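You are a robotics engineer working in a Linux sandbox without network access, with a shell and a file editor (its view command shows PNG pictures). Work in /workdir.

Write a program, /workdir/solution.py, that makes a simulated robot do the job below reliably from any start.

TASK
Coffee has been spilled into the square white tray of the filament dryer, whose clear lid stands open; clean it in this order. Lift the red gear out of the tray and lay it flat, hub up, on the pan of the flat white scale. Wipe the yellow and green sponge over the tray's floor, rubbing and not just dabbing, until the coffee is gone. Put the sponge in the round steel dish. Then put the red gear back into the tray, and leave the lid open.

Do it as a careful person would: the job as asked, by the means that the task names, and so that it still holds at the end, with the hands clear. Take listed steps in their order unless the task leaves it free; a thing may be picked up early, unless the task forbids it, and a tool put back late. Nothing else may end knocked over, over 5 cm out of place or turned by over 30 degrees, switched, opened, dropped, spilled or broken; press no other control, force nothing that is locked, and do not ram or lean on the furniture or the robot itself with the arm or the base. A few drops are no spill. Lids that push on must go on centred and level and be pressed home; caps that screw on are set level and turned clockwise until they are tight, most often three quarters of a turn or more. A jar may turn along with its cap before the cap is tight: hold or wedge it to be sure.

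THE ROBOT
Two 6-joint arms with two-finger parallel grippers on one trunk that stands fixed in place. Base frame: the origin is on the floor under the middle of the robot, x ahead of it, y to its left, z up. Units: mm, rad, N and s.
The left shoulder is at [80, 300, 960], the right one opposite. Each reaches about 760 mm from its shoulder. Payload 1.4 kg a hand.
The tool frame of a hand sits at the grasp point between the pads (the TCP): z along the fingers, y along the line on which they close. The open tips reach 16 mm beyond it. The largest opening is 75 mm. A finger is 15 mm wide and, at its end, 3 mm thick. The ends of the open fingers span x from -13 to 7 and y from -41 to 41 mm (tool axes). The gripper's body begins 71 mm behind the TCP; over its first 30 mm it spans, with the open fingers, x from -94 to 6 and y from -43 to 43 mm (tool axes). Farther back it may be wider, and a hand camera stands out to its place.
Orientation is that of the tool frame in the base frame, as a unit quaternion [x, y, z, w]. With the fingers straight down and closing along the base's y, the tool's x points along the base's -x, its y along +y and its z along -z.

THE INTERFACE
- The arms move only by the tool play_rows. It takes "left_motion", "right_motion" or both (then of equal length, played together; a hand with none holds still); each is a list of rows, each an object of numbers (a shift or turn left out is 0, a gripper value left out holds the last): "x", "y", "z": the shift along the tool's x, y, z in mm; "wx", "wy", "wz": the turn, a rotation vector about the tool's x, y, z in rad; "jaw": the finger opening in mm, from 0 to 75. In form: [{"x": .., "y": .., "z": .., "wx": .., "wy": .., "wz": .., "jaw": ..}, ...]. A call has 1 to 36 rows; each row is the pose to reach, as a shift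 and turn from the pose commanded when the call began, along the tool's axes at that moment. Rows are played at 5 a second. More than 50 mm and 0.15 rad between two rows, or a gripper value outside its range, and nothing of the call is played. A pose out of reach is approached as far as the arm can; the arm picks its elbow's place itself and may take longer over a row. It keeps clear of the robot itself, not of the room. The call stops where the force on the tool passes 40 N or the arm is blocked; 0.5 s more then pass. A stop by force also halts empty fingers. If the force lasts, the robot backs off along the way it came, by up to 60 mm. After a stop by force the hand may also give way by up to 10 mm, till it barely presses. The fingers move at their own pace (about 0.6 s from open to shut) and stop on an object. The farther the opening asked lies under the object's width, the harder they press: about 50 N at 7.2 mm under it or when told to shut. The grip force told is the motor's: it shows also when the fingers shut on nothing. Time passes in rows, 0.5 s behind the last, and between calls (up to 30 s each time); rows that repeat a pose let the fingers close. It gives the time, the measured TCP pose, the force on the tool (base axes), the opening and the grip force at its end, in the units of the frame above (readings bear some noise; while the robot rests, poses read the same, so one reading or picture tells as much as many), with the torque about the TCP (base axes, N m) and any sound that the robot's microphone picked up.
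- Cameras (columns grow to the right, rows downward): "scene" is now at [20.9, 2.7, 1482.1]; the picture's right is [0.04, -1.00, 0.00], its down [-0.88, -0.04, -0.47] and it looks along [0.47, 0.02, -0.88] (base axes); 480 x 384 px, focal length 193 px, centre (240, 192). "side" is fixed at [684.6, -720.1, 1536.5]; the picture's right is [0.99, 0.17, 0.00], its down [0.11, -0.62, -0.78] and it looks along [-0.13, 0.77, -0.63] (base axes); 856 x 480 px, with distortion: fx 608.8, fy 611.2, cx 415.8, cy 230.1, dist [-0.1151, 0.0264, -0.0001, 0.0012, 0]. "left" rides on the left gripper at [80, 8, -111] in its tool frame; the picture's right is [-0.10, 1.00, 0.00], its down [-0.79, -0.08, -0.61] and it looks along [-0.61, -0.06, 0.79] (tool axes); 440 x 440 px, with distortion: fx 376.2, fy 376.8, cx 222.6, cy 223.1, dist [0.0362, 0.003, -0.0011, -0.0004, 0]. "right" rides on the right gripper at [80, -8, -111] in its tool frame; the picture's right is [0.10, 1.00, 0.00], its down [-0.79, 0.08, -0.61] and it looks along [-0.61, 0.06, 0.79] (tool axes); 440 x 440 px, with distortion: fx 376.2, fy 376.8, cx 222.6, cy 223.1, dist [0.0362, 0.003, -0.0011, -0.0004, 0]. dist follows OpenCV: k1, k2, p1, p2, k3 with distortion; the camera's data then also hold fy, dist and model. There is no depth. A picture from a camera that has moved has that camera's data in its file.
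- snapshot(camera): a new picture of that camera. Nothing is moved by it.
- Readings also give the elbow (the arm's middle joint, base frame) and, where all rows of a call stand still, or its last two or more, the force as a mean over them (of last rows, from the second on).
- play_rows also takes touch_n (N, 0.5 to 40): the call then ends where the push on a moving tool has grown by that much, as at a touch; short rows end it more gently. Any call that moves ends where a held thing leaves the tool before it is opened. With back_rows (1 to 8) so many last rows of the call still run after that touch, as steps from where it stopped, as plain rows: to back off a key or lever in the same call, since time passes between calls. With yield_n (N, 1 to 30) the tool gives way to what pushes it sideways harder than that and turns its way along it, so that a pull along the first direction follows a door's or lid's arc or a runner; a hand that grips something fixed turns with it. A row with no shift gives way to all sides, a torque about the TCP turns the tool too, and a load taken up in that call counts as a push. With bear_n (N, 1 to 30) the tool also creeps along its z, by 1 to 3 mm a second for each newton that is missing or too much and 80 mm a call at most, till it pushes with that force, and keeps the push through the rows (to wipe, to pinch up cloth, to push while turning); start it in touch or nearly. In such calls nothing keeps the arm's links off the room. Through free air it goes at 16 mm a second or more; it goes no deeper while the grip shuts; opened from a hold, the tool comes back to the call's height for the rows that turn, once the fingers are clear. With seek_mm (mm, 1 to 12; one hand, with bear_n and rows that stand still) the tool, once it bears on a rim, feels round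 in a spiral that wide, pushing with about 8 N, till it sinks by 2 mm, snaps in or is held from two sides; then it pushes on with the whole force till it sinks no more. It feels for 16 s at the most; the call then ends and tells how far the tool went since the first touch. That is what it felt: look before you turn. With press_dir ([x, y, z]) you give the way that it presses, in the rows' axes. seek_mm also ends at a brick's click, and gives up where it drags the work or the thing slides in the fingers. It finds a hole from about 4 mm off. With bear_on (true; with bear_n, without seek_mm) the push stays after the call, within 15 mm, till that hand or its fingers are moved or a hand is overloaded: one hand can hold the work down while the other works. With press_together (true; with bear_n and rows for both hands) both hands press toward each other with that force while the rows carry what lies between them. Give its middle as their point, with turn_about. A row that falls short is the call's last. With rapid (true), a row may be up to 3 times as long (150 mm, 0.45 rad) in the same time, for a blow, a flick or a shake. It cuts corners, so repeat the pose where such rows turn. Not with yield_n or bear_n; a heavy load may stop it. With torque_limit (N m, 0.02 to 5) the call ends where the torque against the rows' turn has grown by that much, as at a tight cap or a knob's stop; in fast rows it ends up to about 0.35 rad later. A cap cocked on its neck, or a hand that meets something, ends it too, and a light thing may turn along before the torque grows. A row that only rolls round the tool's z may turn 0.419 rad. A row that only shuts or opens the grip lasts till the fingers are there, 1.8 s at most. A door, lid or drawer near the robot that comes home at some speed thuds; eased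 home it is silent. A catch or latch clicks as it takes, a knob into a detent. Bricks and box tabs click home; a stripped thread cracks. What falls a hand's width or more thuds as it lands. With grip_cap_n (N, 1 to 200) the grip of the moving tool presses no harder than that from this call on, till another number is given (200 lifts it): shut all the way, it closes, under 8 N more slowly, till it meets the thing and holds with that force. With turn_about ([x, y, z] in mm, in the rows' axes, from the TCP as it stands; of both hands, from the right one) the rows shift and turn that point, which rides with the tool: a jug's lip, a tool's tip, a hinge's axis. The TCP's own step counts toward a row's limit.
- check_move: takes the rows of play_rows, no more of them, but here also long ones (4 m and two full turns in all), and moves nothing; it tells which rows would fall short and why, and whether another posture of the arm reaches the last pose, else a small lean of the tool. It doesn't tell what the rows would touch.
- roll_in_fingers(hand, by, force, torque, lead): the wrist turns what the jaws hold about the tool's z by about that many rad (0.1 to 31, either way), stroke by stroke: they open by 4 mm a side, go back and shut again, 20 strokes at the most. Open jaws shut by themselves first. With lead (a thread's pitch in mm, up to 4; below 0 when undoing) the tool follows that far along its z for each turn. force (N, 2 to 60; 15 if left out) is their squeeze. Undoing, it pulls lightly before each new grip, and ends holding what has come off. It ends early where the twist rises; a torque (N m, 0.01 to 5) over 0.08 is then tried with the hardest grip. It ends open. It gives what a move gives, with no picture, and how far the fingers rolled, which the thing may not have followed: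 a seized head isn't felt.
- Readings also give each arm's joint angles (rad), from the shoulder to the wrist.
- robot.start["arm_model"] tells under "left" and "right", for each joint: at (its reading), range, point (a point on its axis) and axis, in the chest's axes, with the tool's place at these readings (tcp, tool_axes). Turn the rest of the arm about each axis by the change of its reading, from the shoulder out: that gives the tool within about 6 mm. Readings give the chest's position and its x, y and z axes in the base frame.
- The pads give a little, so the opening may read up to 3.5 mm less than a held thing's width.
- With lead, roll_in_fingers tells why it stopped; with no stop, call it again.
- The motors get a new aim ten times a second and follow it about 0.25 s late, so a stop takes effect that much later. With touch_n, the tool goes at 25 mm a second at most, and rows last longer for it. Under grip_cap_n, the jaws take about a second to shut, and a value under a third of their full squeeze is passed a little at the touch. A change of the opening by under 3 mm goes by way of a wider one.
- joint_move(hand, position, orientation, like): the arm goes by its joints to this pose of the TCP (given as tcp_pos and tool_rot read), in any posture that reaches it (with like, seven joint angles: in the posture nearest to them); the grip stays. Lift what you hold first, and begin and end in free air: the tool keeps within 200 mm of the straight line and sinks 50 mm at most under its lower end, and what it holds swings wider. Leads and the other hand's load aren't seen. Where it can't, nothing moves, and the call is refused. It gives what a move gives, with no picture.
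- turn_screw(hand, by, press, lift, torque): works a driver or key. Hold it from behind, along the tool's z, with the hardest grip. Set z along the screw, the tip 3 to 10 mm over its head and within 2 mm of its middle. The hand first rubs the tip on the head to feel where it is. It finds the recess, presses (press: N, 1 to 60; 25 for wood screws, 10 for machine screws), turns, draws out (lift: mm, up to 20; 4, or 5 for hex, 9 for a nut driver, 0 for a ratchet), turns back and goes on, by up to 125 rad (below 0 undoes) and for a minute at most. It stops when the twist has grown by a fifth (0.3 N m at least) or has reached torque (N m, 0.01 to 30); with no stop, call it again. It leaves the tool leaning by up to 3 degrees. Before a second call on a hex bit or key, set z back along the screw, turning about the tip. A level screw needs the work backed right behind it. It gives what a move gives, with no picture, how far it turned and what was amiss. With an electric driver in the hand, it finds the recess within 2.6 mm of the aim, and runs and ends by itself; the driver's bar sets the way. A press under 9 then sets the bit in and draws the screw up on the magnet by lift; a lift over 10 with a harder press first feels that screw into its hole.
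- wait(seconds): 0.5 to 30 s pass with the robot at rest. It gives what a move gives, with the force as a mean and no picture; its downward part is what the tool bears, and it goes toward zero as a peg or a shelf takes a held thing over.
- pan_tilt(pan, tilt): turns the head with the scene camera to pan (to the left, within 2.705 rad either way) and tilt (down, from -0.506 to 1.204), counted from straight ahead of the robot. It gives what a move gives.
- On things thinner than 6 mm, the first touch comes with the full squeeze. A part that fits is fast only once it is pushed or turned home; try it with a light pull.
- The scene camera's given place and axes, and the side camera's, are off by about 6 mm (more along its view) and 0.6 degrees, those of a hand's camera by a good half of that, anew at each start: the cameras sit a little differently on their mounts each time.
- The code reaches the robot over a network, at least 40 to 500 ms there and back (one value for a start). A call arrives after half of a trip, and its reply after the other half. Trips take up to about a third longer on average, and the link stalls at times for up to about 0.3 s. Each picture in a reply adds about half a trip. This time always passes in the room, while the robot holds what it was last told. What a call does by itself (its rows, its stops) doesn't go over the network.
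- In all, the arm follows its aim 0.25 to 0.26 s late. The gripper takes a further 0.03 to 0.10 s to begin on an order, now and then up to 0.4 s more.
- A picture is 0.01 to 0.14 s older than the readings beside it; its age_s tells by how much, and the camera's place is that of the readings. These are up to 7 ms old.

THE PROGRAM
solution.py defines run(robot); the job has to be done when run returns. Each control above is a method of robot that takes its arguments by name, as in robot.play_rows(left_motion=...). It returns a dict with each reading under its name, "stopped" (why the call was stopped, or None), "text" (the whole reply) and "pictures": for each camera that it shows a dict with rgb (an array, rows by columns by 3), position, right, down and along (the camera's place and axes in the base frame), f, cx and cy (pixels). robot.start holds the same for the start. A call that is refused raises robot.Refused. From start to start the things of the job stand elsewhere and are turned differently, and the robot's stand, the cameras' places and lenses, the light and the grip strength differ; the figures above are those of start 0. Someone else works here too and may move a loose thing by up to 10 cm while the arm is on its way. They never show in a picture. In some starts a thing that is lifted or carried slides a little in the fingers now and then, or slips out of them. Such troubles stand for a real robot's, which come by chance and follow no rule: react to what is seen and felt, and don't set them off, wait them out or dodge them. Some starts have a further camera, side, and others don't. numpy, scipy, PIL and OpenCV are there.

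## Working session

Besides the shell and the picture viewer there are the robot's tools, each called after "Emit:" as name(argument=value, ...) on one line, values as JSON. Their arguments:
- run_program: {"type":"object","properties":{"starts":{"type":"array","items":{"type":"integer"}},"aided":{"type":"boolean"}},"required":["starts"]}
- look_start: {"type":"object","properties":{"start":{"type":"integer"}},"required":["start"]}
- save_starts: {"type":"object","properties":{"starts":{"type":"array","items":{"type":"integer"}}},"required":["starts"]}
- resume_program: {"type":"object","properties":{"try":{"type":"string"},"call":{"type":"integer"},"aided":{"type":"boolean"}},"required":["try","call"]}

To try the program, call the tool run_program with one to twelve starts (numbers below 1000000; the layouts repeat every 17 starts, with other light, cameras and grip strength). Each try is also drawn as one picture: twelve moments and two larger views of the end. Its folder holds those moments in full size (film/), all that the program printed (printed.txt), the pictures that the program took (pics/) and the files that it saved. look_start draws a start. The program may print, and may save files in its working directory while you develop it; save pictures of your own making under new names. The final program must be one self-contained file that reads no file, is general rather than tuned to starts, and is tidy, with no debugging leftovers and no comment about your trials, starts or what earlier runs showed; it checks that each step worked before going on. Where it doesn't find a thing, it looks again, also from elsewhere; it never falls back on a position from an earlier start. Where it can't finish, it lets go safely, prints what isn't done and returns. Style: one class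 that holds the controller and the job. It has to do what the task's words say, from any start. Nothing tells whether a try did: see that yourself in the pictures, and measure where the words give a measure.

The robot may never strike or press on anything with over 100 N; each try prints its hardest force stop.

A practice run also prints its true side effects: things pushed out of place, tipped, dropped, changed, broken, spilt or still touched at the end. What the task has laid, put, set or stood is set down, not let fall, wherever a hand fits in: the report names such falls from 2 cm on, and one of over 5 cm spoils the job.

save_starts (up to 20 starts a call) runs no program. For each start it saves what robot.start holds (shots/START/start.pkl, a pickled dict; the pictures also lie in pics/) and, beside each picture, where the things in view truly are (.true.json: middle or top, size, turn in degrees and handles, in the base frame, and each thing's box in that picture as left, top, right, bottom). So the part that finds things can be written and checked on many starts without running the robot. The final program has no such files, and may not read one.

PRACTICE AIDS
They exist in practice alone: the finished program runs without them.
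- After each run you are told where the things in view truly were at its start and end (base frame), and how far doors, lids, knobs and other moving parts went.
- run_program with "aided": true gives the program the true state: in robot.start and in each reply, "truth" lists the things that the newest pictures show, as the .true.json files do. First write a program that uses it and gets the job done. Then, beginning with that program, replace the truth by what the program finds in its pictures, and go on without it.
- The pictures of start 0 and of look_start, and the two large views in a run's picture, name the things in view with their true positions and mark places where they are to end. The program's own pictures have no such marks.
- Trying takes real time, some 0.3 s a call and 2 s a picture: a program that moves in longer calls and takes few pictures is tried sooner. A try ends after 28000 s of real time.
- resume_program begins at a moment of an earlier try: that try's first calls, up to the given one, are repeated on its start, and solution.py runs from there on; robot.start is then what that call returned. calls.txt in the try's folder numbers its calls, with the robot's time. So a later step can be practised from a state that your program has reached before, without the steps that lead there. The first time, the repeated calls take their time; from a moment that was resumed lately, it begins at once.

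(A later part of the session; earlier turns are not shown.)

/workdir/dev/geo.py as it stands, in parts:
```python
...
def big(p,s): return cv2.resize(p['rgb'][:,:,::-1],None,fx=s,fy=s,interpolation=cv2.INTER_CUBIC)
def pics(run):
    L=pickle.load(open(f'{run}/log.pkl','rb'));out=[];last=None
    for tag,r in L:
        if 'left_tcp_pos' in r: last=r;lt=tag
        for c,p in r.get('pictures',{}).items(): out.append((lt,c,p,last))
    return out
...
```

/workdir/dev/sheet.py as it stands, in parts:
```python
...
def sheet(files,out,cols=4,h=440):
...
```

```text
parkR right t 5.2 n 3 err [ 0.2  2.8 -0.5] [-0.2  0.1 -0.1] F [3.1, 0.2, 1.2] open 75.0 0.0 stop None [] 3.1s
scale left t 7.8 n 6 err [-2.7  1.4  1.3] [-0.1 -0.3  0.6] F [-4.6, 1.1, -1.4] open 75.0 0.1 stop None [] 3.5s
  th 0
trayL left t 10.1 n 4 err [-1.1  0.1  2.3] [ 0.1 -0.8  0.2] F [-8.4, 2.3, -2.8] open 75.0 0.0 stop None [] 3.5s
  th 13
gear70 left t 12.0 n 2 err [-3.4 -0.5 -6.8] [0.4 0.6 0.2] F [2.7, -0.9, -0.6] open 75.0 0.0 stop None [] 3.6s
  th 21
gear45 left t 13.7 n 1 err [ 0.7 -1.2  4.5] [-0.4 -0.8  0. ] F [4.9, -1.9, 0.8] open 39.9 0.1 stop None [] 2.1s
  th 21
out left t 16.1 n 5 err [ 2.3 -2.9 -3.2] [-0.3 -0.   0.3] F [5.0, -1.7, 1.6] open 75.0 0.0 stop None [] 3.4s
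parkL left t 18.4 n 6 err [ 1.7 -2.4  0. ] [-0.3 -0.1 -0.3] F [2.8, -0.9, 0.9] open 75.0 0.0 stop None [] 5.0s
spongeHi right t 20.6 n 6 err [-1.2 -1.   3.8] [-0.1 -0.6 -0.5] F [-3.4, -1.4, -1.2] open 75.0 0.1 stop None [] 3.7s
  th 10
spongeLo right t 22.7 n 3 err [-0.7  0.5 -4.4] [-0.5  0.6 -0.2] F [-1.1, 0.9, -1.5] open 75.0 0.0 stop None [] 3.1s
  th 30
via right t 24.8 n 3 err [-1.   0.   1.4] [ 0.3 -0.4  0.3] F [-12.8, -3.9, -4.4] open 75.0 0.0 stop None [] 3.9s
  th 21
dish right t 26.7 n 2 err [-0.2  1.2  3.2] [ 0.1 -0.1  0.5] F [0.9, 0.3, -0.2] open 75.0 0.2 stop None [] 3.0s
  th 27
trayR right t 29.1 n 5 err [ 1.3 -0.1  7.2] [ 0.4 -0.8 -0.4] F [-5.4, -3.5, -1.3] open 75.0 0.1 stop None [] 4.4s
  th 22
trayR2 right t 31.0 n 2 err [-0.5 -3.4  5. ] [-0.1 -0.5 -0.1] F [4.7, 3.1, 1.2] open 75.0 0.0 stop None [] 2.5s
  th 34

start 106: the program ran to its end; ended at 37 s after 27 calls; force stops 0; side effects: none; picture: runs/003_start106/film.png
truly, at the start (base frame, mm): printed gear middle [566.0, 134.0, 818.0], turned -45.0 degrees; parts scale pan top [391.0, 186.0, 778.0], turned -45.0 degrees; sponge middle [490.0, -100.0, 776.0]; marble dish middle [699.0, -128.0, 781.0], turned -127.0 degrees; dryer chamber top [566.0, 71.0, 809.0], turned -45.0 degrees; parts scale tare button middle [356.0, 74.0, 779.0], slid to -0.0 (shut 0.0, open 2.0); parts scale middle [378.0, 173.0, 769.0], turned -45.0 degrees; filament dryer switch middle [447.0, 51.0, 785.0], turned to -12.0 degrees (shut -12.0, open 12.0); printed bearing block middle [396.0, 382.0, 771.0], turned -45.0 degrees; filament dryer middle [566.0, 71.0, 802.0], turned -45.0 degrees; filament dryer lid middle [667.0, 172.0, 940.0], turned to 105.0 degrees (shut 0.0, open 105.0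)
truly, at the end (base frame, mm): printed gear middle [566.0, 134.0, 818.0], turned -45.0 degrees; parts scale pan top [391.0, 186.0, 778.0], turned -45.0 degrees; sponge middle [490.0, -100.0, 776.0]; marble dish middle [699.0, -128.0, 781.0], turned -127.0 degrees; dryer chamber top [566.0, 71.0, 809.0], turned -45.0 degrees; filament dryer middle [566.0, 71.0, 802.0], turned -45.0 degrees; filament dryer switch middle [447.0, 51.0, 785.0], turned to -12.0 degrees (shut -12.0, open 12.0); filament dryer lid middle [667.0, 172.0, 940.0], turned to 105.0 degrees (shut 0.0, open 105.0); printed bearing block middle [396.0, 382.0, 771.0], turned -45.0 degrees; parts scale tare button middle [356.0, 74.0, 779.0], slid to -0.0 (shut 0.0, open 2.0); parts scale middle [378.0, 173.0, 769.0], turned -45.0 degrees; filament spool middle [251.0, 534.0, 782.0], turned -25.0 degrees; turntable switch middle [776.0, 5.0, 781.0], turned to -12.0 degrees (shut -12.0, open 12.0); printer switch middle [387.0, 542.0, 786.0], turned to -12.0 degrees (shut -12.0, open 12.0); print key middle [519.0, 413.0, 790.0], slid to -0.0 (shut 0.0, open 2.0); printer stop key middle [544.0, 388.0, 790.0], slid to -0.0 (shut 0.0, open 2.0)
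truly, parts that move: parts scale tare button slides from 0 (shut) to 2 (open) mm: -0 at the start, -0 to -0 on the way, -0 at the end; filament dryer switch turns from -12 (shut) to 12 (open) degrees: -12 at the start, -12 to -12 on the way, -12 at the end; filament dryer lid turns from 0 (shut) to 105 (open) degrees: 105 at the start, 105 to 105 on the way, 105 at the end; printer switch turns from -12 (shut) to 12 (open) degrees: -12 at the start, -12 to -12 on the way, -12 at the end; print key slides from 0 (shut) to 2 (open) mm: -0 at the start, -0 to -0 on the way, -0 at the end; printer stop key slides from 0 (shut) to 2 (open) mm: -0 at the start, -0 to -0 on the way, -0 at the end; bed carriage slides from 0 (shut) to 130 (open) mm: 0 at the start, 0 to 0 on the way, 0 at the end; turntable switch turns from -12 (shut) to 12 (open) degrees: -12 at the start, -12 to -12 on the way, -12 at the end
parkL left t 3.7 n 6 err [-0.7  0.1  3.4] [ 0.2 -0.3  0. ] F [1.1, -0.6, 2.1] open 75.0 0.0 stop None [] 3.3s
parkR right t 5.3 n 3 err [ 2.   0.8 -0.5] [-0.3  0.2 -0.1] F [4.5, 0.0, 0.4] open 75.0 0.0 stop None [] 3.0s
scale left t 8.1 n 6 err [-1.8  1.2  2.3] [-0.3 -0.2  0.6] F [-4.3, 1.7, -1.2] open 75.0 0.2 stop None [] 3.6s
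  th 0
trayL left t 10.5 n 4 err [-0.5 -1.9  1.9] [-0.2 -0.7  0.2] F [0.3, -0.4, 0.8] open 75.0 0.0 stop None [] 3.4s
  th 13
gear70 left t 12.5 n 2 err [-1.7 -0.3 -5.4] [0.3 0.7 0.2] F [7.3, -1.7, 0.0] open 75.0 0.0 stop None [] 3.0s
  th 21
gear45 left t 14.3 n 1 err [1.  1.7 5.9] [-0.5 -0.7  0.1] F [-7.9, 2.9, -0.9] open 40.4 0.1 stop None [] 2.3s
  th 21
out left t 16.9 n 5 err [ 1.4 -1.8 -3.8] [-0.3 -0.1  0. ] F [3.8, -1.7, 1.0] open 75.0 0.0 stop None [] 3.4s
parkL left t 19.1 n 6 err [ 2.9 -0.8  0. ] [-0.2 -0.3 -0.5] F [3.3, 0.3, 0.7] open 75.0 0.0 stop None [] 3.6s
spongeHi right t 22.6 n 12 err [ 0.5 -2.3  3.3] [-0.2 -0.7 -0.4] F [-6.5, -2.7, -2.0] open 75.0 0.0 stop None [] 5.1s
  th 10
spongeLo right t 24.9 n 3 err [-0.6  0.8 -3.6] [-0.8  0.6 -0.2] F [1.7, 1.2, -0.6] open 75.0 0.2 stop None [] 3.0s
  th 30
via right t 28.6 n 10 err [-0.1 -0.7  2.5] [ 0.5 -0.3  0.4] F [-5.0, -3.5, -1.2] open 75.0 0.1 stop None [] 4.8s
  th 20
dish right t 30.8 n 3 err [1.  0.7 4.4] [-0.  -0.8 -0.2] F [-13.5, -3.3, -3.0] open 75.0 0.0 stop None [] 2.7s
  th 18
trayR right t 33.4 n 5 err [1.2 0.5 4.6] [ 0.2 -0.7 -0.6] F [-3.5, -2.2, -0.2] open 75.0 0.0 stop None [] 3.4s
  th 22
trayR2 right t 35.6 n 2 err [ 1.1 -2.6  4.1] [-0.4 -0.2 -0.4] F [2.3, 0.8, 1.2] open 75.0 0.0 stop None [] 3.0s
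  th 34

start 107: the program ran to its end; ended at 30 s after 27 calls; force stops 0; side effects: gear red was dragged, not carried; picture: runs/003_start107/film.png
truly, at the start (base frame, mm): printed gear middle [601.0, 99.0, 818.0], turned -45.0 degrees; parts scale pan top [426.0, 151.0, 778.0], turned -45.0 degrees; sponge middle [571.0, -183.0, 776.0]; marble dish middle [786.0, -133.0, 781.0], turned 134.0 degrees; dryer chamber top [601.0, 35.0, 809.0], turned -45.0 degrees; parts scale tare button middle [392.0, 38.0, 779.0], slid to -0.0 (shut 0.0, open 2.0); parts scale middle [414.0, 138.0, 769.0], turned -45.0 degrees; filament dryer switch middle [482.0, 15.0, 785.0], turned to -12.0 degrees (shut -12.0, open 12.0); printed bearing block middle [431.0, 346.0, 771.0], turned -45.0 degrees; filament dryer middle [601.0, 35.0, 802.0], turned -45.0 degrees; filament spool middle [286.0, 499.0, 782.0], turned -25.0 degrees
truly, at the end (base frame, mm): printed gear middle [560.0, 44.0, 818.0], turned -50.0 degrees; parts scale pan top [426.0, 151.0, 778.0], turned -45.0 degrees; sponge middle [571.0, -183.0, 776.0]; marble dish middle [786.0, -133.0, 781.0], turned 134.0 degrees; dryer chamber top [601.0, 35.0, 809.0], turned -45.0 degrees; filament dryer middle [601.0, 35.0, 802.0], turned -45.0 degrees; filament dryer lid middle [703.0, 137.0, 940.0], turned to 105.0 degrees (shut 0.0, open 105.0); printed bearing block middle [431.0, 346.0, 771.0], turned -45.0 degrees; parts scale tare button middle [392.0, 38.0, 779.0], slid to -0.0 (shut 0.0, open 2.0); filament spool middle [286.0, 499.0, 782.0], turned -25.0 degrees; parts scale middle [414.0, 138.0, 769.0], turned -45.0 degrees; turntable switch middle [811.0, -31.0, 781.0],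 turned to -12.0 degrees (shut -12.0, open 12.0); print key middle [554.0, 378.0, 790.0], slid to -0.0 (shut 0.0, open 2.0); printer stop key middle [579.0, 353.0, 790.0], slid to -0.0 (shut 0.0, open 2.0); build plate middle [559.0, 488.0, 847.0], turned -45.0 degrees; filament dryer cord middle [839.0, 95.0, 774.0]
truly, parts that move: parts scale tare button slides from 0 (shut) to 2 (open) mm: -0 at the start, -0 to -0 on the way, -0 at the end; filament dryer switch turns from -12 (shut) to 12 (open) degrees: -12 at the start, -12 to -12 on the way, -12 at the end; print key slides from 0 (shut) to 2 (open) mm: -0 at the start, -0 to -0 on the way, -0 at the end; printer stop key slides from 0 (shut) to 2 (open) mm: -0 at the start, -0 to -0 on the way, -0 at the end; bed carriage slides from 0 (shut) to 130 (open) mm: 0 at the start, 0 to 0 on the way, 0 at the end; print head slides from -60 (shut) to 60 (open) mm: 0 at the start, 0 to 0 on the way, 0 at the end; filament dryer lid turns from 0 (shut) to 105 (open) degrees: 105 at the start, 105 to 105 on the way, 105 at the end; turntable switch turns from -12 (shut) to 12 (open) degrees: -12 at the start, -12 to -12 on the way, -12 at the end
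parkL left t 3.4 n 6 err [-1.1  0.2  1.5] [ 0.  -0.5  0.2] F [-1.4, 0.1, 0.5] open 74.8 0.1 stop None [] 3.2s
parkR right t 4.9 n 3 err [ 0.7  0.6 -1.7] [-0.2  0.   0.2] F [5.6, 0.1, 1.3] open 75.2 0.0 stop None [] 2.3s
scale left t 7.3 n 6 err [-0.3 -0.2  3.1] [-0.3 -0.7  0.3] F [-5.7, 3.0, -1.3] open 74.8 0.1 stop None [] 3.4s
  th 0
trayL left t 9.3 n 4 err [1.6 1.4 5.4] [ 0.  -0.6  0.1] F [-7.8, 2.9, -1.7] open 74.8 0.0 stop None [] 2.6s
  th 24
gear70 left t 11.0 n 2 err [-1.8  1.2 -6.2] [0.4 0.9 0.1] F [8.6, -2.8, 0.0] open 74.8 0.1 stop None [] 3.1s
  th 31
gear45 left t 12.4 n 1 err [1.1 1.3 8.2] [-0.5 -1.1 -0.1] F [-4.6, 1.9, -0.3] open 39.7 0.1 stop None [] 3.3s
  th 31
out left t 14.7 n 5 err [ 0.9 -3.4 -6.3] [0.  0.7 0.1] F [11.2, -2.3, 3.1] open 74.8 0.2 stop None [] 4.4s
parkL left t 17.0 n 7 err [ 3.2 -2.1 -0.6] [-0.2  0.  -0.2] F [3.3, 0.5, 0.8] open 74.8 0.2 stop None [] 4.7s
spongeHi right t 19.3 n 7 err [-0.3  0.4  2.1] [ 0.4 -0.4  0.2] F [-8.2, -2.9, -3.2] open 75.2 0.1 stop None [] 5.6s
  th 10
spongeLo right t 21.2 n 3 err [-0.6 -0.8 -6.6] [-0.2  0.7  0.4] F [5.1, 1.7, -0.7] open 75.2 0.0 stop None [] 2.9s
  th 30
via right t 23.6 n 6 err [-1.4  1.4  3.5] [ 0.1 -0.5 -0.2] F [-9.2, -1.6, -3.1] open 75.2 0.1 stop None [] 4.6s
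  th 21
dish right t 25.5 n 3 err [-2.1  0.   9.1] [ 0.2 -0.5  0.5] F [-2.1, 0.9, 0.9] open 75.2 0.0 stop None [] 3.3s
  th 36
trayR right t 27.8 n 5 err [-0.8  1.7  5.8] [ 0.3 -0.6 -0.4] F [-5.2, -3.0, -1.8] open 75.2 0.2 stop None [] 3.0s
  th 24
trayR2 right t 29.4 n 2 err [-0.2 -0.6  7.3] [-0.1 -0.9 -0.2] F [-10.8, -7.3, -3.3] open 75.2 0.1 stop None [] 2.2s
  th 37

start 108: the program ran to its end; ended at 28 s after 27 calls; force stops 0; side effects: none; picture: runs/003_start108/film.png
truly, at the start (base frame, mm): printed gear middle [636.0, 134.0, 818.0], turned -45.0 degrees; parts scale pan top [462.0, 186.0, 778.0], turned -45.0 degrees; sponge middle [646.0, -194.0, 776.0]; marble dish middle [795.0, -107.0, 781.0], turned 125.0 degrees; dryer chamber top [636.0, 71.0, 809.0], turned -45.0 degrees; parts scale tare button middle [427.0, 74.0, 779.0], slid to -0.0 (shut 0.0, open 2.0); parts scale middle [449.0, 173.0, 769.0], turned -45.0 degrees; filament dryer switch middle [517.0, 51.0, 785.0], turned to -12.0 degrees (shut -12.0, open 12.0); printed bearing block middle [467.0, 382.0, 771.0], turned -45.0 degrees
truly, at the end (base frame, mm): printed gear middle [636.0, 134.0, 818.0], turned -45.0 degrees; parts scale pan top [462.0, 186.0, 778.0], turned -45.0 degrees; sponge middle [646.0, -194.0, 776.0]; marble dish middle [795.0, -107.0, 781.0], turned 125.0 degrees; dryer chamber top [636.0, 71.0, 809.0], turned -45.0 degrees; filament dryer middle [636.0, 71.0, 802.0], turned -45.0 degrees; filament dryer lid middle [738.0, 172.0, 940.0], turned to 105.0 degrees (shut 0.0, open 105.0); parts scale tare button middle [427.0, 74.0, 779.0], slid to -0.0 (shut 0.0, open 2.0); printed bearing block middle [467.0, 382.0, 771.0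], turned -45.0 degrees; parts scale middle [449.0, 173.0, 769.0], turned -45.0 degrees; filament spool middle [322.0, 534.0, 782.0], turned -25.0 degrees; turntable switch middle [846.0, 5.0, 781.0], turned to -12.0 degrees (shut -12.0, open 12.0); filament dryer cord middle [875.0, 130.0, 774.0]; turntable plate middle [930.0, 32.0, 806.0], turned to 0.0 degrees (shut 0.0, open 360.0); display turntable middle [930.0, 32.0, 780.0], turned -45.0 degrees; printer stop key middle [614.0, 388.0, 790.0], slid to -0.0 (shut 0.0, open 2.0)
truly, parts that move: parts scale tare button slides from 0 (shut) to 2 (open) mm: -0 at the start, -0 to -0 on the way, -0 at the end; filament dryer switch turns from -12 (shut) to 12 (open) degrees: -12 at the start, -12 to -12 on the way, -12 at the end; bed carriage slides from 0 (shut) to 130 (open) mm: 0 at the start, 0 to 0 on the way, 0 at the end; print head slides from -60 (shut) to 60 (open) mm: 0 at the start, 0 to 0 on the way, 0 at the end; filament dryer lid turns from 0 (shut) to 105 (open) degrees: 105 at the start, 105 to 105 on the way, 105 at the end; turntable plate turns from 0 (shut) to 360 (open) degrees: 0 at the start, 0 to 0 on the way, 0 at the end; top drawer unit drawer slides from 0 (shut) to 455 (open) mm: 0 at the start, 0 to 0 on the way, 0 at the end; turntable switch turns from -12 (shut) to 12 (open) degrees: -12 at the start, -12 to -12 on the way, -12 at the end
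parkL left t 3.3 n 5 err [1.3 1.  2.6] [ 0.2 -0.6  0.3] F [-0.5, -0.6, 1.6] open 74.9 0.0 stop None [] 2.8s
parkR right t 4.8 n 3 err [ 3.1 -0.9 -3.6] [-0.1  0.1 -0.2] F [6.6, -1.5, 0.7] open 74.8 0.0 stop None [] 2.6s
scale left t 7.1 n 6 err [0.9 2.8 3.9] [ 0.  -0.3  0.3] F [-7.7, 3.4, -1.4] open 74.9 0.1 stop None [] 3.5s
  th 0
trayL left t 9.0 n 4 err [-1.9 -1.4  2.8] [ 0.1 -0.1 -0.1] F [1.4, 0.0, 1.2] open 74.9 0.0 stop None [] 3.1s
  th 30
gear70 left t 10.5 n 2 err [-1.2 -0.8  3.4] [0.6 0.  0.2] F [-7.4, 1.2, -1.5] open 74.9 0.0 stop None [] 2.1s
  th 38
gear45 left t 11.8 n 1 err [3.8 1.6 5.7] [-0.1 -0.6  0.1] F [-0.8, 1.3, 0.6] open 40.2 0.1 stop None [] 2.2s
  th 38
out left t 14.1 n 5 err [-1.3 -4.6 -7.8] [-0.   1.1 -0.1] F [1.9, -0.7, 0.9] open 75.1 0.0 stop None [] 2.9s
parkL left t 16.4 n 7 err [-3.7 -2.1 -8.8] [-0.3  1.6 -0.3] F [-2.5, -1.1, -3.8] open 75.1 0.1 stop None [] 4.2s
spongeHi right t 18.8 n 8 err [1.7 1.  2.8] [ 0.3 -0.2  0.4] F [-9.8, -2.8, -3.2] open 74.8 0.0 stop None [] 5.9s
  th 26
spongeLo right t 20.3 n 2 err [  0.    0.  -10.2] [-0.2  1.   0.3] F [7.7, 3.0, 0.0] open 74.8 0.1 stop None [] 2.2s
  th 30
via right t 22.6 n 6 err [-0.2  1.9  4.7] [ 0.  -0.7 -0.1] F [-8.8, -0.9, -1.7] open 74.8 0.1 stop None [] 3.9s
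  th 37
dish right t 24.1 n 2 err [-2.5  0.6  8.4] [ 0.2 -0.6  0.4] F [-4.3, -0.8, 0.0] open 74.8 0.1 stop None [] 2.4s
  th 39
trayR right t 26.4 n 5 err [ 1.3 -0.2  4.3] [ 0.2 -0.4 -0.7] F [-10.9, -5.1, -3.1] open 74.8 0.0 stop None [] 3.9s
  th 35
trayR2 right t 27.9 n 2 err [ 0.1 -3.4  6.6] [-0.4 -0.5 -0.1] F [-6.8, -4.4, -1.5] open 74.8 0.1 stop None [] 2.5s
  th 48

start 109: the program ran to its end; ended at 32 s after 27 calls; force stops 0; side effects: none; picture: runs/003_start109/film.png
truly, at the start (base frame, mm): printed gear middle [566.0, 64.0, 818.0], turned -45.0 degrees; parts scale pan top [391.0, 115.0, 778.0], turned -45.0 degrees; sponge middle [577.0, -257.0, 776.0]; marble dish middle [704.0, -129.0, 781.0], turned 133.0 degrees; dryer chamber top [566.0, 0.0, 809.0], turned -45.0 degrees; printed bearing block middle [396.0, 311.0, 771.0], turned -45.0 degrees; print key middle [519.0, 342.0, 790.0], slid to -0.0 (shut 0.0, open 2.0); printer stop key middle [544.0, 317.0, 790.0], slid to -0.0 (shut 0.0, open 2.0); build plate middle [523.0, 453.0, 847.0], turned -45.0 degrees; bed carriage middle [523.0, 453.0, 836.0], slid to 0.0 (shut 0.0, open 130.0); parts scale middle [378.0, 103.0, 769.0], turned -45.0 degrees; filament spool middle [251.0, 463.0, 782.0], turned -25.0 degrees; filament printer middle [588.0, 486.0, 943.0], turned -45.0 degrees; print head middle [566.0, 495.0, 1017.0], slid to 0.0 (shut -60.0, open 60.0); glue stick middle [343.0, 576.0, 808.0], turned -45.0 degrees; print head cable middle [597.0, 421.0, 1094.0]
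truly, at the end (base frame, mm): printed gear middle [566.0, 64.0, 818.0], turned -45.0 degrees; parts scale pan top [391.0, 115.0, 778.0], turned -45.0 degrees; sponge middle [577.0, -257.0, 776.0]; marble dish middle [704.0, -129.0, 781.0], turned 133.0 degrees; dryer chamber top [566.0, 0.0, 809.0], turned -45.0 degrees; filament dryer middle [566.0, 0.0, 802.0], turned -45.0 degrees; filament dryer lid middle [667.0, 102.0, 940.0], turned to 105.0 degrees (shut 0.0, open 105.0); printed bearing block middle [396.0, 311.0, 771.0], turned -45.0 degrees; filament spool middle [251.0, 463.0, 782.0], turned -25.0 degrees; parts scale tare button middle [356.0, 3.0, 779.0], slid to -0.0 (shut 0.0, open 2.0); parts scale middle [378.0, 103.0, 769.0], turned -45.0 degrees; print key middle [519.0, 342.0, 790.0], slid to -0.0 (shut 0.0, open 2.0); turntable switch middle [776.0, -66.0, 781.0], turned to -12.0 degrees (shut -12.0, open 12.0); build plate middle [523.0, 453.0, 847.0], turned -45.0 degrees; bed carriage middle [523.0, 453.0, 836.0], slid to 0.0 (shut 0.0, open 130.0); glue stick middle [343.0, 576.0, 808.0], turned -45.0 degrees
truly, parts that move: print key slides from 0 (shut) to 2 (open) mm: -0 at the start, -0 to -0 on the way, -0 at the end; printer stop key slides from 0 (shut) to 2 (open) mm: -0 at the start, -0 to -0 on the way, -0 at the end; bed carriage slides from 0 (shut) to 130 (open) mm: 0 at the start, 0 to 0 on the way, 0 at the end; print head slides from -60 (shut) to 60 (open) mm: 0 at the start, 0 to 0 on the way, 0 at the end; parts scale tare button slides from 0 (shut) to 2 (open) mm: -0 at the start, -0 to -0 on the way, -0 at the end; filament dryer lid turns from 0 (shut) to 105 (open) degrees: 105 at the start, 105 to 105 on the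 way, 105 at the end; filament dryer switch turns from -12 (shut) to 12 (open) degrees: -12 at the start, -12 to -12 on the way, -12 at the end; turntable plate turns from 0 (shut) to 360 (open) degrees: 0 at the start, 0 to 0 on the way, 0 at the end
parkL left t 3.2 n 4 err [ 1.4 -0.3  0.7] [ 0.1 -0.2  0.1] F [4.7, 0.4, 0.3] open 75.1 0.0 stop None [] 3.0s
parkR right t 4.8 n 3 err [ 2.5  0.  -0.5] [-0.3 -0.2  0. ] F [3.4, -0.1, 0.2] open 75.1 0.0 stop None [] 2.9s
scale left t 7.5 n 6 err [-1.5 -0.7  1.9] [-0.4 -0.4  0.3] F [-3.1, 1.5, 0.5] open 75.1 0.1 stop None [] 4.0s
  th 0
trayL left t 9.8 n 4 err [-3.4  0.   3.1] [ 0.1 -0.5  0.2] F [-7.7, 4.2, -3.2] open 75.1 0.1 stop None [] 3.3s
  th 20
gear70 left t 11.7 n 2 err [-0.2 -0.3  2.5] [ 0.2 -0.4  0.2] F [-5.2, 0.7, 0.5] open 75.1 0.1 stop None [] 2.4s
  th 26
gear45 left t 13.4 n 1 err [1.6 3.2 3.4] [-0.5 -0.4  0.2] F [-8.9, 4.0, -1.0] open 40.0 0.0 stop None [] 2.4s
  th 26
out left t 15.9 n 5 err [ 2.  -4.  -4.7] [-0.3  0.2  0.3] F [9.7, -4.3, 2.2] open 75.1 0.0 stop None [] 3.2s
parkL left t 18.3 n 7 err [ 1.9 -1.5 -0.2] [-0.3  0.1 -0.3] F [4.0, 0.6, 2.5] open 75.1 0.1 stop None [] 3.5s
spongeHi right t 20.5 n 6 err [-0.9 -1.2  1.7] [-0.2 -0.6 -0.5] F [-6.9, -0.8, -1.6] open 75.1 0.1 stop None [] 4.3s
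  th 10
spongeLo right t 22.7 n 3 err [ 0.5  1.3 -5.3] [-0.3  0.7  0. ] F [4.9, -0.2, 0.5] open 75.1 0.2 stop None [] 2.8s
  th 30
via right t 24.7 n 3 err [-0.4 -1.7  5.8] [ 0.2 -0.4  0.1] F [-8.9, -0.3, -2.5] open 75.1 0.2 stop None [] 2.6s
  th 20
dish right t 26.8 n 3 err [ 0.4 -0.   2.8] [ 0.3 -0.5  0.4] F [-9.6, -3.2, -2.7] open 75.1 0.0 stop None [] 3.1s
  th 19
trayR right t 29.1 n 4 err [ 1.3 -0.7  0. ] [-0.1 -0.1 -0.2] F [-4.1, -1.8, -2.3] open 75.1 0.1 stop None [] 2.9s
  th 13
trayR2 right t 31.2 n 3 err [ 0.9 -3.3 -5.1] [-0.8  0.3 -0.1] F [-1.8, -1.6, -1.1] open 75.1 0.0 stop None [] 2.6s
  th 30

start 110: the program ran to its end; ended at 39 s after 27 calls; force stops 0; side effects: none; picture: runs/003_start110/film.png
truly, at the start (base frame, mm): printed gear middle [530.0, 170.0, 818.0], turned -45.0 degrees; parts scale pan top [356.0, 221.0, 778.0], turned -45.0 degrees; sponge middle [458.0, -71.0, 776.0]; marble dish middle [671.0, -104.0, 781.0], turned 135.0 degrees; dryer chamber top [530.0, 106.0, 809.0], turned -45.0 degrees; parts scale tare button middle [321.0, 109.0, 779.0], slid to -0.0 (shut 0.0, open 2.0); parts scale middle [343.0, 209.0, 769.0], turned -45.0 degrees; filament dryer switch middle [411.0, 86.0, 785.0], turned to -12.0 degrees (shut -12.0, open 12.0); filament dryer middle [530.0, 106.0, 802.0], turned -45.0 degrees; printed bearing block middle [361.0, 417.0, 771.0], turned -45.0 degrees; filament dryer lid middle [632.0, 208.0, 940.0], turned to 105.0 degrees (shut 0.0, open 105.0)
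truly, at the end (base frame, mm): printed gear middle [530.0, 170.0, 818.0], turned -45.0 degrees; parts scale pan top [356.0, 221.0, 778.0], turned -45.0 degrees; sponge middle [458.0, -71.0, 776.0]; marble dish middle [671.0, -104.0, 781.0], turned 135.0 degrees; dryer chamber top [530.0, 106.0, 809.0], turned -45.0 degrees; filament dryer middle [530.0, 106.0, 802.0], turned -45.0 degrees; filament dryer lid middle [632.0, 208.0, 940.0], turned to 105.0 degrees (shut 0.0, open 105.0); printed bearing block middle [361.0, 417.0, 771.0], turned -45.0 degrees; parts scale middle [343.0, 209.0, 769.0], turned -45.0 degrees; parts scale tare button middle [321.0, 109.0, 779.0], slid to -0.0 (shut 0.0, open 2.0); turntable switch middle [740.0, 40.0, 781.0], turned to -12.0 degrees (shut -12.0, open 12.0); printer stop key middle [508.0, 424.0, 790.0], slid to -0.0 (shut 0.0, open 2.0); filament spool middle [216.0, 569.0, 782.0], turned -25.0 degrees; build plate middle [488.0, 559.0, 847.0], turned -45.0 degrees; filament dryer cord middle [769.0, 166.0, 774.0]; bed carriage middle [488.0, 559.0, 836.0], slid to 0.0 (shut 0.0, open 130.0)
truly, parts that move: parts scale tare button slides from 0 (shut) to 2 (open) mm: -0 at the start, -0 to -0 on the way, -0 at the end; filament dryer switch turns from -12 (shut) to 12 (open) degrees: -12 at the start, -12 to -12 on the way, -12 at the end; filament dryer lid turns from 0 (shut) to 105 (open) degrees: 105 at the start, 105 to 105 on the way, 105 at the end; bed carriage slides from 0 (shut) to 130 (open) mm: 0 at the start, 0 to 0 on the way, 0 at the end; print head slides from -60 (shut) to 60 (open) mm: 0 at the start, 0 to 0 on the way, 0 at the end; turntable switch turns from -12 (shut) to 12 (open) degrees: -12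 at the start, -12 to -12 on the way, -12 at the end; turntable plate turns from 0 (shut) to 360 (open) degrees: 0 at the start, 0 to 0 on the way, 0 at the end; top drawer unit drawer slides from 0 (shut) to 455 (open) mm: 0 at the start, 0 to 0 on the way, 0 at the end
parkL left t 3.8 n 6 err [-0.5  0.9  1.6] [ 0.6 -0.6  0.2] F [0.1, 0.4, 0.6] open 75.4 0.0 stop None [] 4.0s
parkR right t 5.5 n 3 err [-0.1  0.7 -1. ] [-0.3  0.2 -0.2] F [3.2, 0.2, 0.1] open 74.8 0.0 stop None [] 2.7s
scale left t 8.4 n 6 err [-3.8  1.1  0.1] [0.  0.4 0.4] F [-3.8, 2.7, -0.6] open 75.4 0.0 stop None [] 4.1s
  th 0
trayL left t 11.0 n 4 err [ 1.2 -3.4  9.1] [-0.1 -0.9  0.1] F [1.7, -0.6, 2.0] open 75.4 0.1 stop None [] 3.6s
  th 4
gear70 left t 13.1 n 2 err [ 0.7 -2.7 -2.2] [0.3 0.5 0.3] F [5.9, -2.2, -0.1] open 75.4 0.0 stop None [] 2.8s
  th 15
gear45 left t 15.1 n 1 err [0.  2.  5.7] [-0.1  0.1  0.2] F [-5.9, 1.7, 0.0] open 39.8 0.1 stop None [] 2.4s
  th 15
out left t 17.8 n 5 err [ 5.2 -0.8 -4. ] [ 0.2 -0.   0.2] F [5.0, -1.5, 2.3] open 75.1 0.0 stop None [] 3.7s
parkL left t 20.1 n 6 err [ 1.8 -1.5  0. ] [-0.3 -0.1 -0.3] F [2.1, -0.7, 0.7] open 75.1 0.1 stop None [] 3.9s
spongeHi right t 23.9 n 13 err [ 0.2 -3.6  2.6] [-0.3 -0.5 -0.5] F [-5.2, -2.6, -2.3] open 74.8 0.1 stop None [] 4.9s
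  th 10
spongeLo right t 26.3 n 3 err [-0.6  1.2 -3.2] [-0.4  0.4 -0.1] F [1.5, 2.3, -1.2] open 74.8 0.1 stop None [] 3.0s
  th 30
via right t 30.0 n 10 err [-1.2 -0.6  1.4] [ 0.3 -0.4  0.1] F [-1.7, -1.7, -0.1] open 74.8 0.0 stop None [] 4.8s
  th 20
dish right t 32.3 n 3 err [ 0.7 -1.6  5.1] [-0.2 -0.6  0. ] F [-9.0, -2.9, -2.0] open 74.8 0.1 stop None [] 2.7s
  th 13
trayR right t 35.2 n 5 err [ 1.5 -1.5  3.8] [ 0.2 -0.5 -0.2] F [0.8, 1.8, 0.4] open 74.8 0.0 stop None [] 3.9s
  th 20
trayR2 right t 37.3 n 2 err [ 3.5 -2.6  4. ] [-0.  -0.6 -0.2] F [-6.5, -3.9, -1.6] open 74.8 0.0 stop None [] 2.6s
  th 33

start 111: the program ran to its end; ended at 26 s after 27 calls; force stops 0; side effects: none; picture: runs/003_start111/film.png
truly, at the start (base frame, mm): printed gear middle [601.0, 99.0, 818.0], turned -45.0 degrees; parts scale pan top [426.0, 151.0, 778.0], turned -45.0 degrees; sponge middle [537.0, -141.0, 776.0]; marble dish middle [758.0, -161.0, 781.0], turned -159.0 degrees; dryer chamber top [601.0, 35.0, 809.0], turned -45.0 degrees; printed bearing block middle [431.0, 346.0, 771.0], turned -45.0 degrees; parts scale middle [414.0, 138.0, 769.0], turned -45.0 degrees; printer stop key middle [579.0, 353.0, 790.0], slid to -0.0 (shut 0.0, open 2.0); filament spool middle [286.0, 499.0, 782.0], turned -25.0 degrees; build plate middle [559.0, 488.0, 847.0], turned -45.0 degrees; bed carriage middle [559.0, 488.0, 836.0], slid to 0.0 (shut 0.0, open 130.0); parts scale tare button middle [392.0, 38.0, 779.0], slid to -0.0 (shut 0.0, open 2.0); glue stick middle [378.0, 612.0, 808.0], turned -45.0 degrees; filament printer middle [624.0, 522.0, 943.0], turned -45.0 degrees; print head middle [601.0, 531.0, 1017.0], slid to 0.0 (shut -60.0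, open 60.0); filament dryer middle [601.0, 35.0, 802.0], turned -45.0 degrees
truly, at the end (base frame, mm): printed gear middle [601.0, 99.0, 818.0], turned -45.0 degrees; parts scale pan top [426.0, 151.0, 778.0], turned -45.0 degrees; sponge middle [537.0, -141.0, 776.0]; marble dish middle [758.0, -161.0, 781.0], turned -159.0 degrees; dryer chamber top [601.0, 35.0, 809.0], turned -45.0 degrees; filament dryer middle [601.0, 35.0, 802.0], turned -45.0 degrees; filament dryer lid middle [703.0, 137.0, 940.0], turned to 105.0 degrees (shut 0.0, open 105.0); printed bearing block middle [431.0, 346.0, 771.0], turned -45.0 degrees; parts scale tare button middle [392.0, 38.0, 779.0], slid to -0.0 (shut 0.0, open 2.0); filament spool middle [286.0, 499.0, 782.0], turned -25.0 degrees; parts scale middle [414.0, 138.0, 769.0], turned -45.0 degrees; turntable switch middle [811.0, -31.0, 781.0], turned to -12.0 degrees (shut -12.0, open 12.0); printer stop key middle [579.0, 353.0, 790.0], slid to -0.0 (shut 0.0, open 2.0); build plate middle [559.0, 488.0, 847.0], turned -45.0 degrees; filament dryer cord middle [839.0, 95.0, 774.0]; bed carriage middle [559.0, 488.0, 836.0], slid to 0.0 (shut 0.0, open 130.0)
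truly, parts that move: printer stop key slides from 0 (shut) to 2 (open) mm: -0 at the start, -0 to -0 on the way, -0 at the end; bed carriage slides from 0 (shut) to 130 (open) mm: 0 at the start, 0 to 0 on the way, 0 at the end; parts scale tare button slides from 0 (shut) to 2 (open) mm: -0 at the start, -0 to -0 on the way, -0 at the end; print head slides from -60 (shut) to 60 (open) mm: 0 at the start, 0 to 0 on the way, 0 at the end; filament dryer lid turns from 0 (shut) to 105 (open) degrees: 105 at the start, 105 to 105 on the way, 105 at the end; filament dryer switch turns from -12 (shut) to 12 (open) degrees: -12 at the start, -12 to -12 on the way, -12 at the end; turntable plate turns from 0 (shut) to 360 (open) degrees: -0 at the start, -0 to -0 on the way, -0 at the end; top drawer unit drawer slides from 0 (shut) to 455 (open) mm: 0 at the start, 0 to 0 on the way, 0 at the end
parkL left t 2.8 n 4 err [ 3.1  0.3 -0.3] [ 0.2 -0.5  0.3] F [3.5, 0.1, 1.4] open 74.8 0.1 stop None [] 3.3s
parkR right t 4.1 n 3 err [ 1.7 -0.2 -0.3] [-0.3  0.3  0.1] F [3.1, 0.1, 2.1] open 74.9 0.1 stop None [] 2.6s
scale left t 6.2 n 6 err [-0.9 -0.2  2. ] [-0.2 -0.2  0.5] F [-4.7, 2.1, -1.3] open 74.8 0.1 stop None [] 3.9s
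  th 0
trayL left t 8.0 n 4 err [-4.3  1.1  2.6] [0.5 0.3 0.2] F [-12.1, 2.5, -3.5] open 74.8 0.1 stop None [] 2.8s
  th 24
gear70 left t 9.2 n 2 err [ 0.2 -0.   3.7] [ 0.1 -0.3  0.1] F [0.8, -0.3, 0.1] open 74.8 0.0 stop None [] 2.2s
  th 31
gear45 left t 10.3 n 1 err [1.6 1.6 4.7] [-0.2 -0.6  0.1] F [0.9, 1.4, 0.4] open 40.1 0.1 stop None [] 2.1s
  th 31
out left t 12.2 n 5 err [ 0.5 -2.4 -6.3] [-0.5  0.3  0.1] F [4.9, -2.1, 0.0] open 74.8 0.0 stop None [] 3.4s
parkL left t 14.3 n 7 err [ 1.9 -1.  -1.1] [-0.2 -0.3 -0.5] F [2.6, 0.3, 1.9] open 74.8 0.1 stop None [] 4.0s
spongeHi right t 17.6 n 12 err [13.  -1.4  3. ] [ 0.3 -3.5 -0.6] F [-13.4, -2.5, -5.6] open 74.9 0.1 stop None [] 6.7s
  th 17
spongeLo right t 18.8 n 2 err [ -0.4  -0.8 -11. ] [-0.7  1.4 -0.3] F [11.3, 1.2, 0.4] open 74.9 0.0 stop None [] 1.8s
  th 30
via right t 21.5 n 9 err [ 0.8 -1.2  3.8] [ 0.3 -0.9  0.2] F [-1.8, -1.8, -0.9] open 74.9 0.1 stop None [] 4.4s
  th 20
dish right t 23.0 n 3 err [-1.5  1.1 -0.4] [-0.1  0.2  0.7] F [-10.8, -1.6, -3.5] open 74.9 0.1 stop None [] 3.3s
  th 29
trayR right t 24.9 n 5 err [-0.3 -1.2  5.2] [ 0.3 -0.6 -0.3] F [-4.0, -2.0, -0.8] open 74.9 0.1 stop None [] 2.9s
  th 24
trayR2 right t 26.2 n 2 err [ 0.5 -4.   7.8] [-0.5 -0.7 -0.2] F [-0.9, -0.8, 1.6] open 74.9 0.0 stop None [] 2.1s
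  th 37

start 112: the program ran to its end; ended at 35 s after 27 calls; force stops 0; side effects: none; picture: runs/003_start112/film.png
truly, at the start (base frame, mm): printed gear middle [530.0, 170.0, 818.0], turned -45.0 degrees; parts scale pan top [356.0, 221.0, 778.0], turned -45.0 degrees; sponge middle [508.0, -126.0, 776.0]; marble dish middle [657.0, -56.0, 781.0], turned -39.0 degrees; dryer chamber top [530.0, 106.0, 809.0], turned -45.0 degrees; parts scale tare button middle [321.0, 109.0, 779.0], slid to -0.0 (shut 0.0, open 2.0); parts scale middle [343.0, 209.0, 769.0], turned -45.0 degrees; filament dryer switch middle [411.0, 86.0, 785.0], turned to -12.0 degrees (shut -12.0, open 12.0); filament dryer middle [530.0, 106.0, 802.0], turned -45.0 degrees; printed bearing block middle [361.0, 417.0, 771.0], turned -45.0 degrees; filament dryer lid middle [632.0, 208.0, 940.0], turned to 105.0 degrees (shut 0.0, open 105.0)
truly, at the end (base frame, mm): printed gear middle [530.0, 170.0, 818.0], turned -45.0 degrees; parts scale pan top [356.0, 221.0, 778.0], turned -45.0 degrees; sponge middle [508.0, -126.0, 776.0]; marble dish middle [657.0, -56.0, 781.0], turned -39.0 degrees; dryer chamber top [530.0, 106.0, 809.0], turned -45.0 degrees; filament dryer middle [530.0, 106.0, 802.0], turned -45.0 degrees; filament dryer lid middle [632.0, 208.0, 940.0], turned to 105.0 degrees (shut 0.0, open 105.0); printed bearing block middle [361.0, 417.0, 771.0], turned -45.0 degrees; parts scale middle [343.0, 209.0, 769.0], turned -45.0 degrees; parts scale tare button middle [321.0, 109.0, 779.0], slid to -0.0 (shut 0.0, open 2.0); print key middle [484.0, 448.0, 790.0], slid to -0.0 (shut 0.0, open 2.0); turntable switch middle [740.0,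 40.0, 781.0], turned to -12.0 degrees (shut -12.0, open 12.0); printer stop key middle [508.0, 424.0, 790.0], slid to -0.0 (shut 0.0, open 2.0); filament spool middle [216.0, 569.0, 782.0], turned -25.0 degrees; printer switch middle [351.0, 578.0, 786.0], turned to -12.0 degrees (shut -12.0, open 12.0); build plate middle [488.0, 559.0, 847.0], turned -45.0 degrees
truly, parts that move: parts scale tare button slides from 0 (shut) to 2 (open) mm: -0 at the start, -0 to -0 on the way, -0 at the end; filament dryer switch turns from -12 (shut) to 12 (open) degrees: -12 at the start, -12 to -12 on the way, -12 at the end; filament dryer lid turns from 0 (shut) to 105 (open) degrees: 105 at the start, 105 to 105 on the way, 105 at the end; printer switch turns from -12 (shut) to 12 (open) degrees: -12 at the start, -12 to -12 on the way, -12 at the end; bed carriage slides from 0 (shut) to 130 (open) mm: 0 at the start, 0 to 0 on the way, 0 at the end; turntable switch turns from -12 (shut) to 12 (open) degrees: -12 at the start, -12 to -12 on the way, -12 at the end; turntable plate turns from 0 (shut) to 360 (open) degrees: 0 at the start, 0 to 0 on the way, 0 at the end; top drawer unit drawer slides from 0 (shut) to 455 (open) mm: 0 at the start, 0 to 0 on the way, 0 at the end
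parkL left t 3.8 n 6 err [-0.2  2.   3.2] [ 0.6 -0.5  0.3] F [-0.8, -1.0, 1.5] open 75.1 0.1 stop None [] 3.8s
parkR right t 5.5 n 3 err [ 1.2 -0.5 -0.1] [-0.3  0.   0.2] F [3.1, -0.3, 0.3] open 74.7 0.1 stop None [] 3.3s
scale left t 8.5 n 6 err [-1.1  1.2  1.4] [-0.2  0.2  0.5] F [2.6, -1.0, 1.2] open 75.1 0.1 stop None [] 4.2s
  th 0
trayL left t 11.0 n 4 err [-0.2 -0.1  3.5] [ 0.3 -0.3  0.3] F [-7.4, 0.9, -2.6] open 75.1 0.2 stop None [] 3.4s
  th 4
gear70 left t 13.2 n 2 err [-1.   1.3 -5.9] [0.5 0.7 0.2] F [-4.7, -0.1, -1.2] open 75.1 0.0 stop None [] 2.7s
  th 15
gear45 left t 15.1 n 1 err [0.3 1.6 4.3] [-0.1 -0.3 -0.1] F [-6.4, 2.2, 0.0] open 40.0 0.0 stop None [] 2.4s
  th 15
out left t 17.8 n 5 err [ 2.3  0.2 -3.2] [0.3 0.3 0.2] F [4.8, -1.3, 0.2] open 75.0 0.1 stop None [] 3.9s
parkL left t 20.1 n 6 err [ 3.3 -0.4 -1.5] [-0.1 -0.2 -0.5] F [3.2, -0.5, 1.3] open 75.0 0.0 stop None [] 5.7s
spongeHi right t 22.5 n 6 err [-0.1 -0.   2.4] [ 0.4 -0.1  0.4] F [-5.4, -2.2, -1.1] open 74.7 0.2 stop None [] 4.1s
  th 10
spongeLo right t 24.8 n 3 err [ 1.1 -0.1 -3.1] [-0.2  0.9  0.2] F [3.6, 2.1, -0.8] open 74.7 0.1 stop None [] 4.1s
  th 30
via right t 27.1 n 3 err [-1.5  0.8  3.6] [ 0.1 -0.6 -0.2] F [-8.8, -3.2, -2.6] open 74.7 0.1 stop None [] 3.3s
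  th 20
dish right t 29.0 n 1 err [-0.2 -2.8  2.2] [-0.5 -0.5 -0.7] F [-10.1, -3.9, -3.6] open 74.7 0.0 stop None [] 3.1s
  th 14
trayR right t 31.5 n 4 err [-0.5 -0.6  0.7] [-0.2 -0.4 -0.3] F [-2.9, -1.8, -0.4] open 74.7 0.0 stop None [] 3.0s
  th 20
trayR2 right t 33.9 n 2 err [ 0.2 -0.2  4.1] [ 0.  -0.4  0.1] F [4.2, 2.9, 1.5] open 74.7 0.1 stop None [] 3.0s
  th 33
```

```bash
cd /workdir; cat > dev/o3.py <<'EOF'
import sys;sys.path.insert(0,'dev')
from geo import *;from sheet import sheet
ims=[]
for s in (104,107):
    L=pickle.load(open(f'runs/003_start{s}/log.pkl','rb'))
    print(s,[(tag,[t['centre'] for t in r.get('truth',[]) if t['name']=='printed gear']) for tag,r in L if r.get('pictures')][:7])
for s in (107,108):
    for tag,c,p,r in pics(f'runs/003_start{s}'):
        if c in('left','right') and tag!='start' and tag!='via': ims.append((f'{s} {tag}',big(p,1)))
sheet(ims,'v/a.png',6,300)
EOF
python3 dev/o3.py
```

```text
104 [('start', [[495.0, 134.0, 818.0]]), ('scene', [[495.0, 134.0, 818.0]]), ('left', [[495.0, 134.0, 818.0]]), ('left', [[495.0, 134.0, 818.0]]), ('left', [[460.0, 94.0, 818.0]]), ('left', [[460.0, 94.0, 818.0]]), ('right', [[460.0, 94.0, 818.0]])]
107 [('start', [[601.0, 99.0, 818.0]]), ('scene', [[601.0, 99.0, 818.0]]), ('left', [[601.0, 99.0, 818.0]]), ('left', [[601.0, 99.0, 818.0]]), ('left', [[560.0, 44.0, 818.0]]), ('left', [[560.0, 44.0, 818.0]]), ('right', [[560.0, 44.0, 818.0]])]
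```

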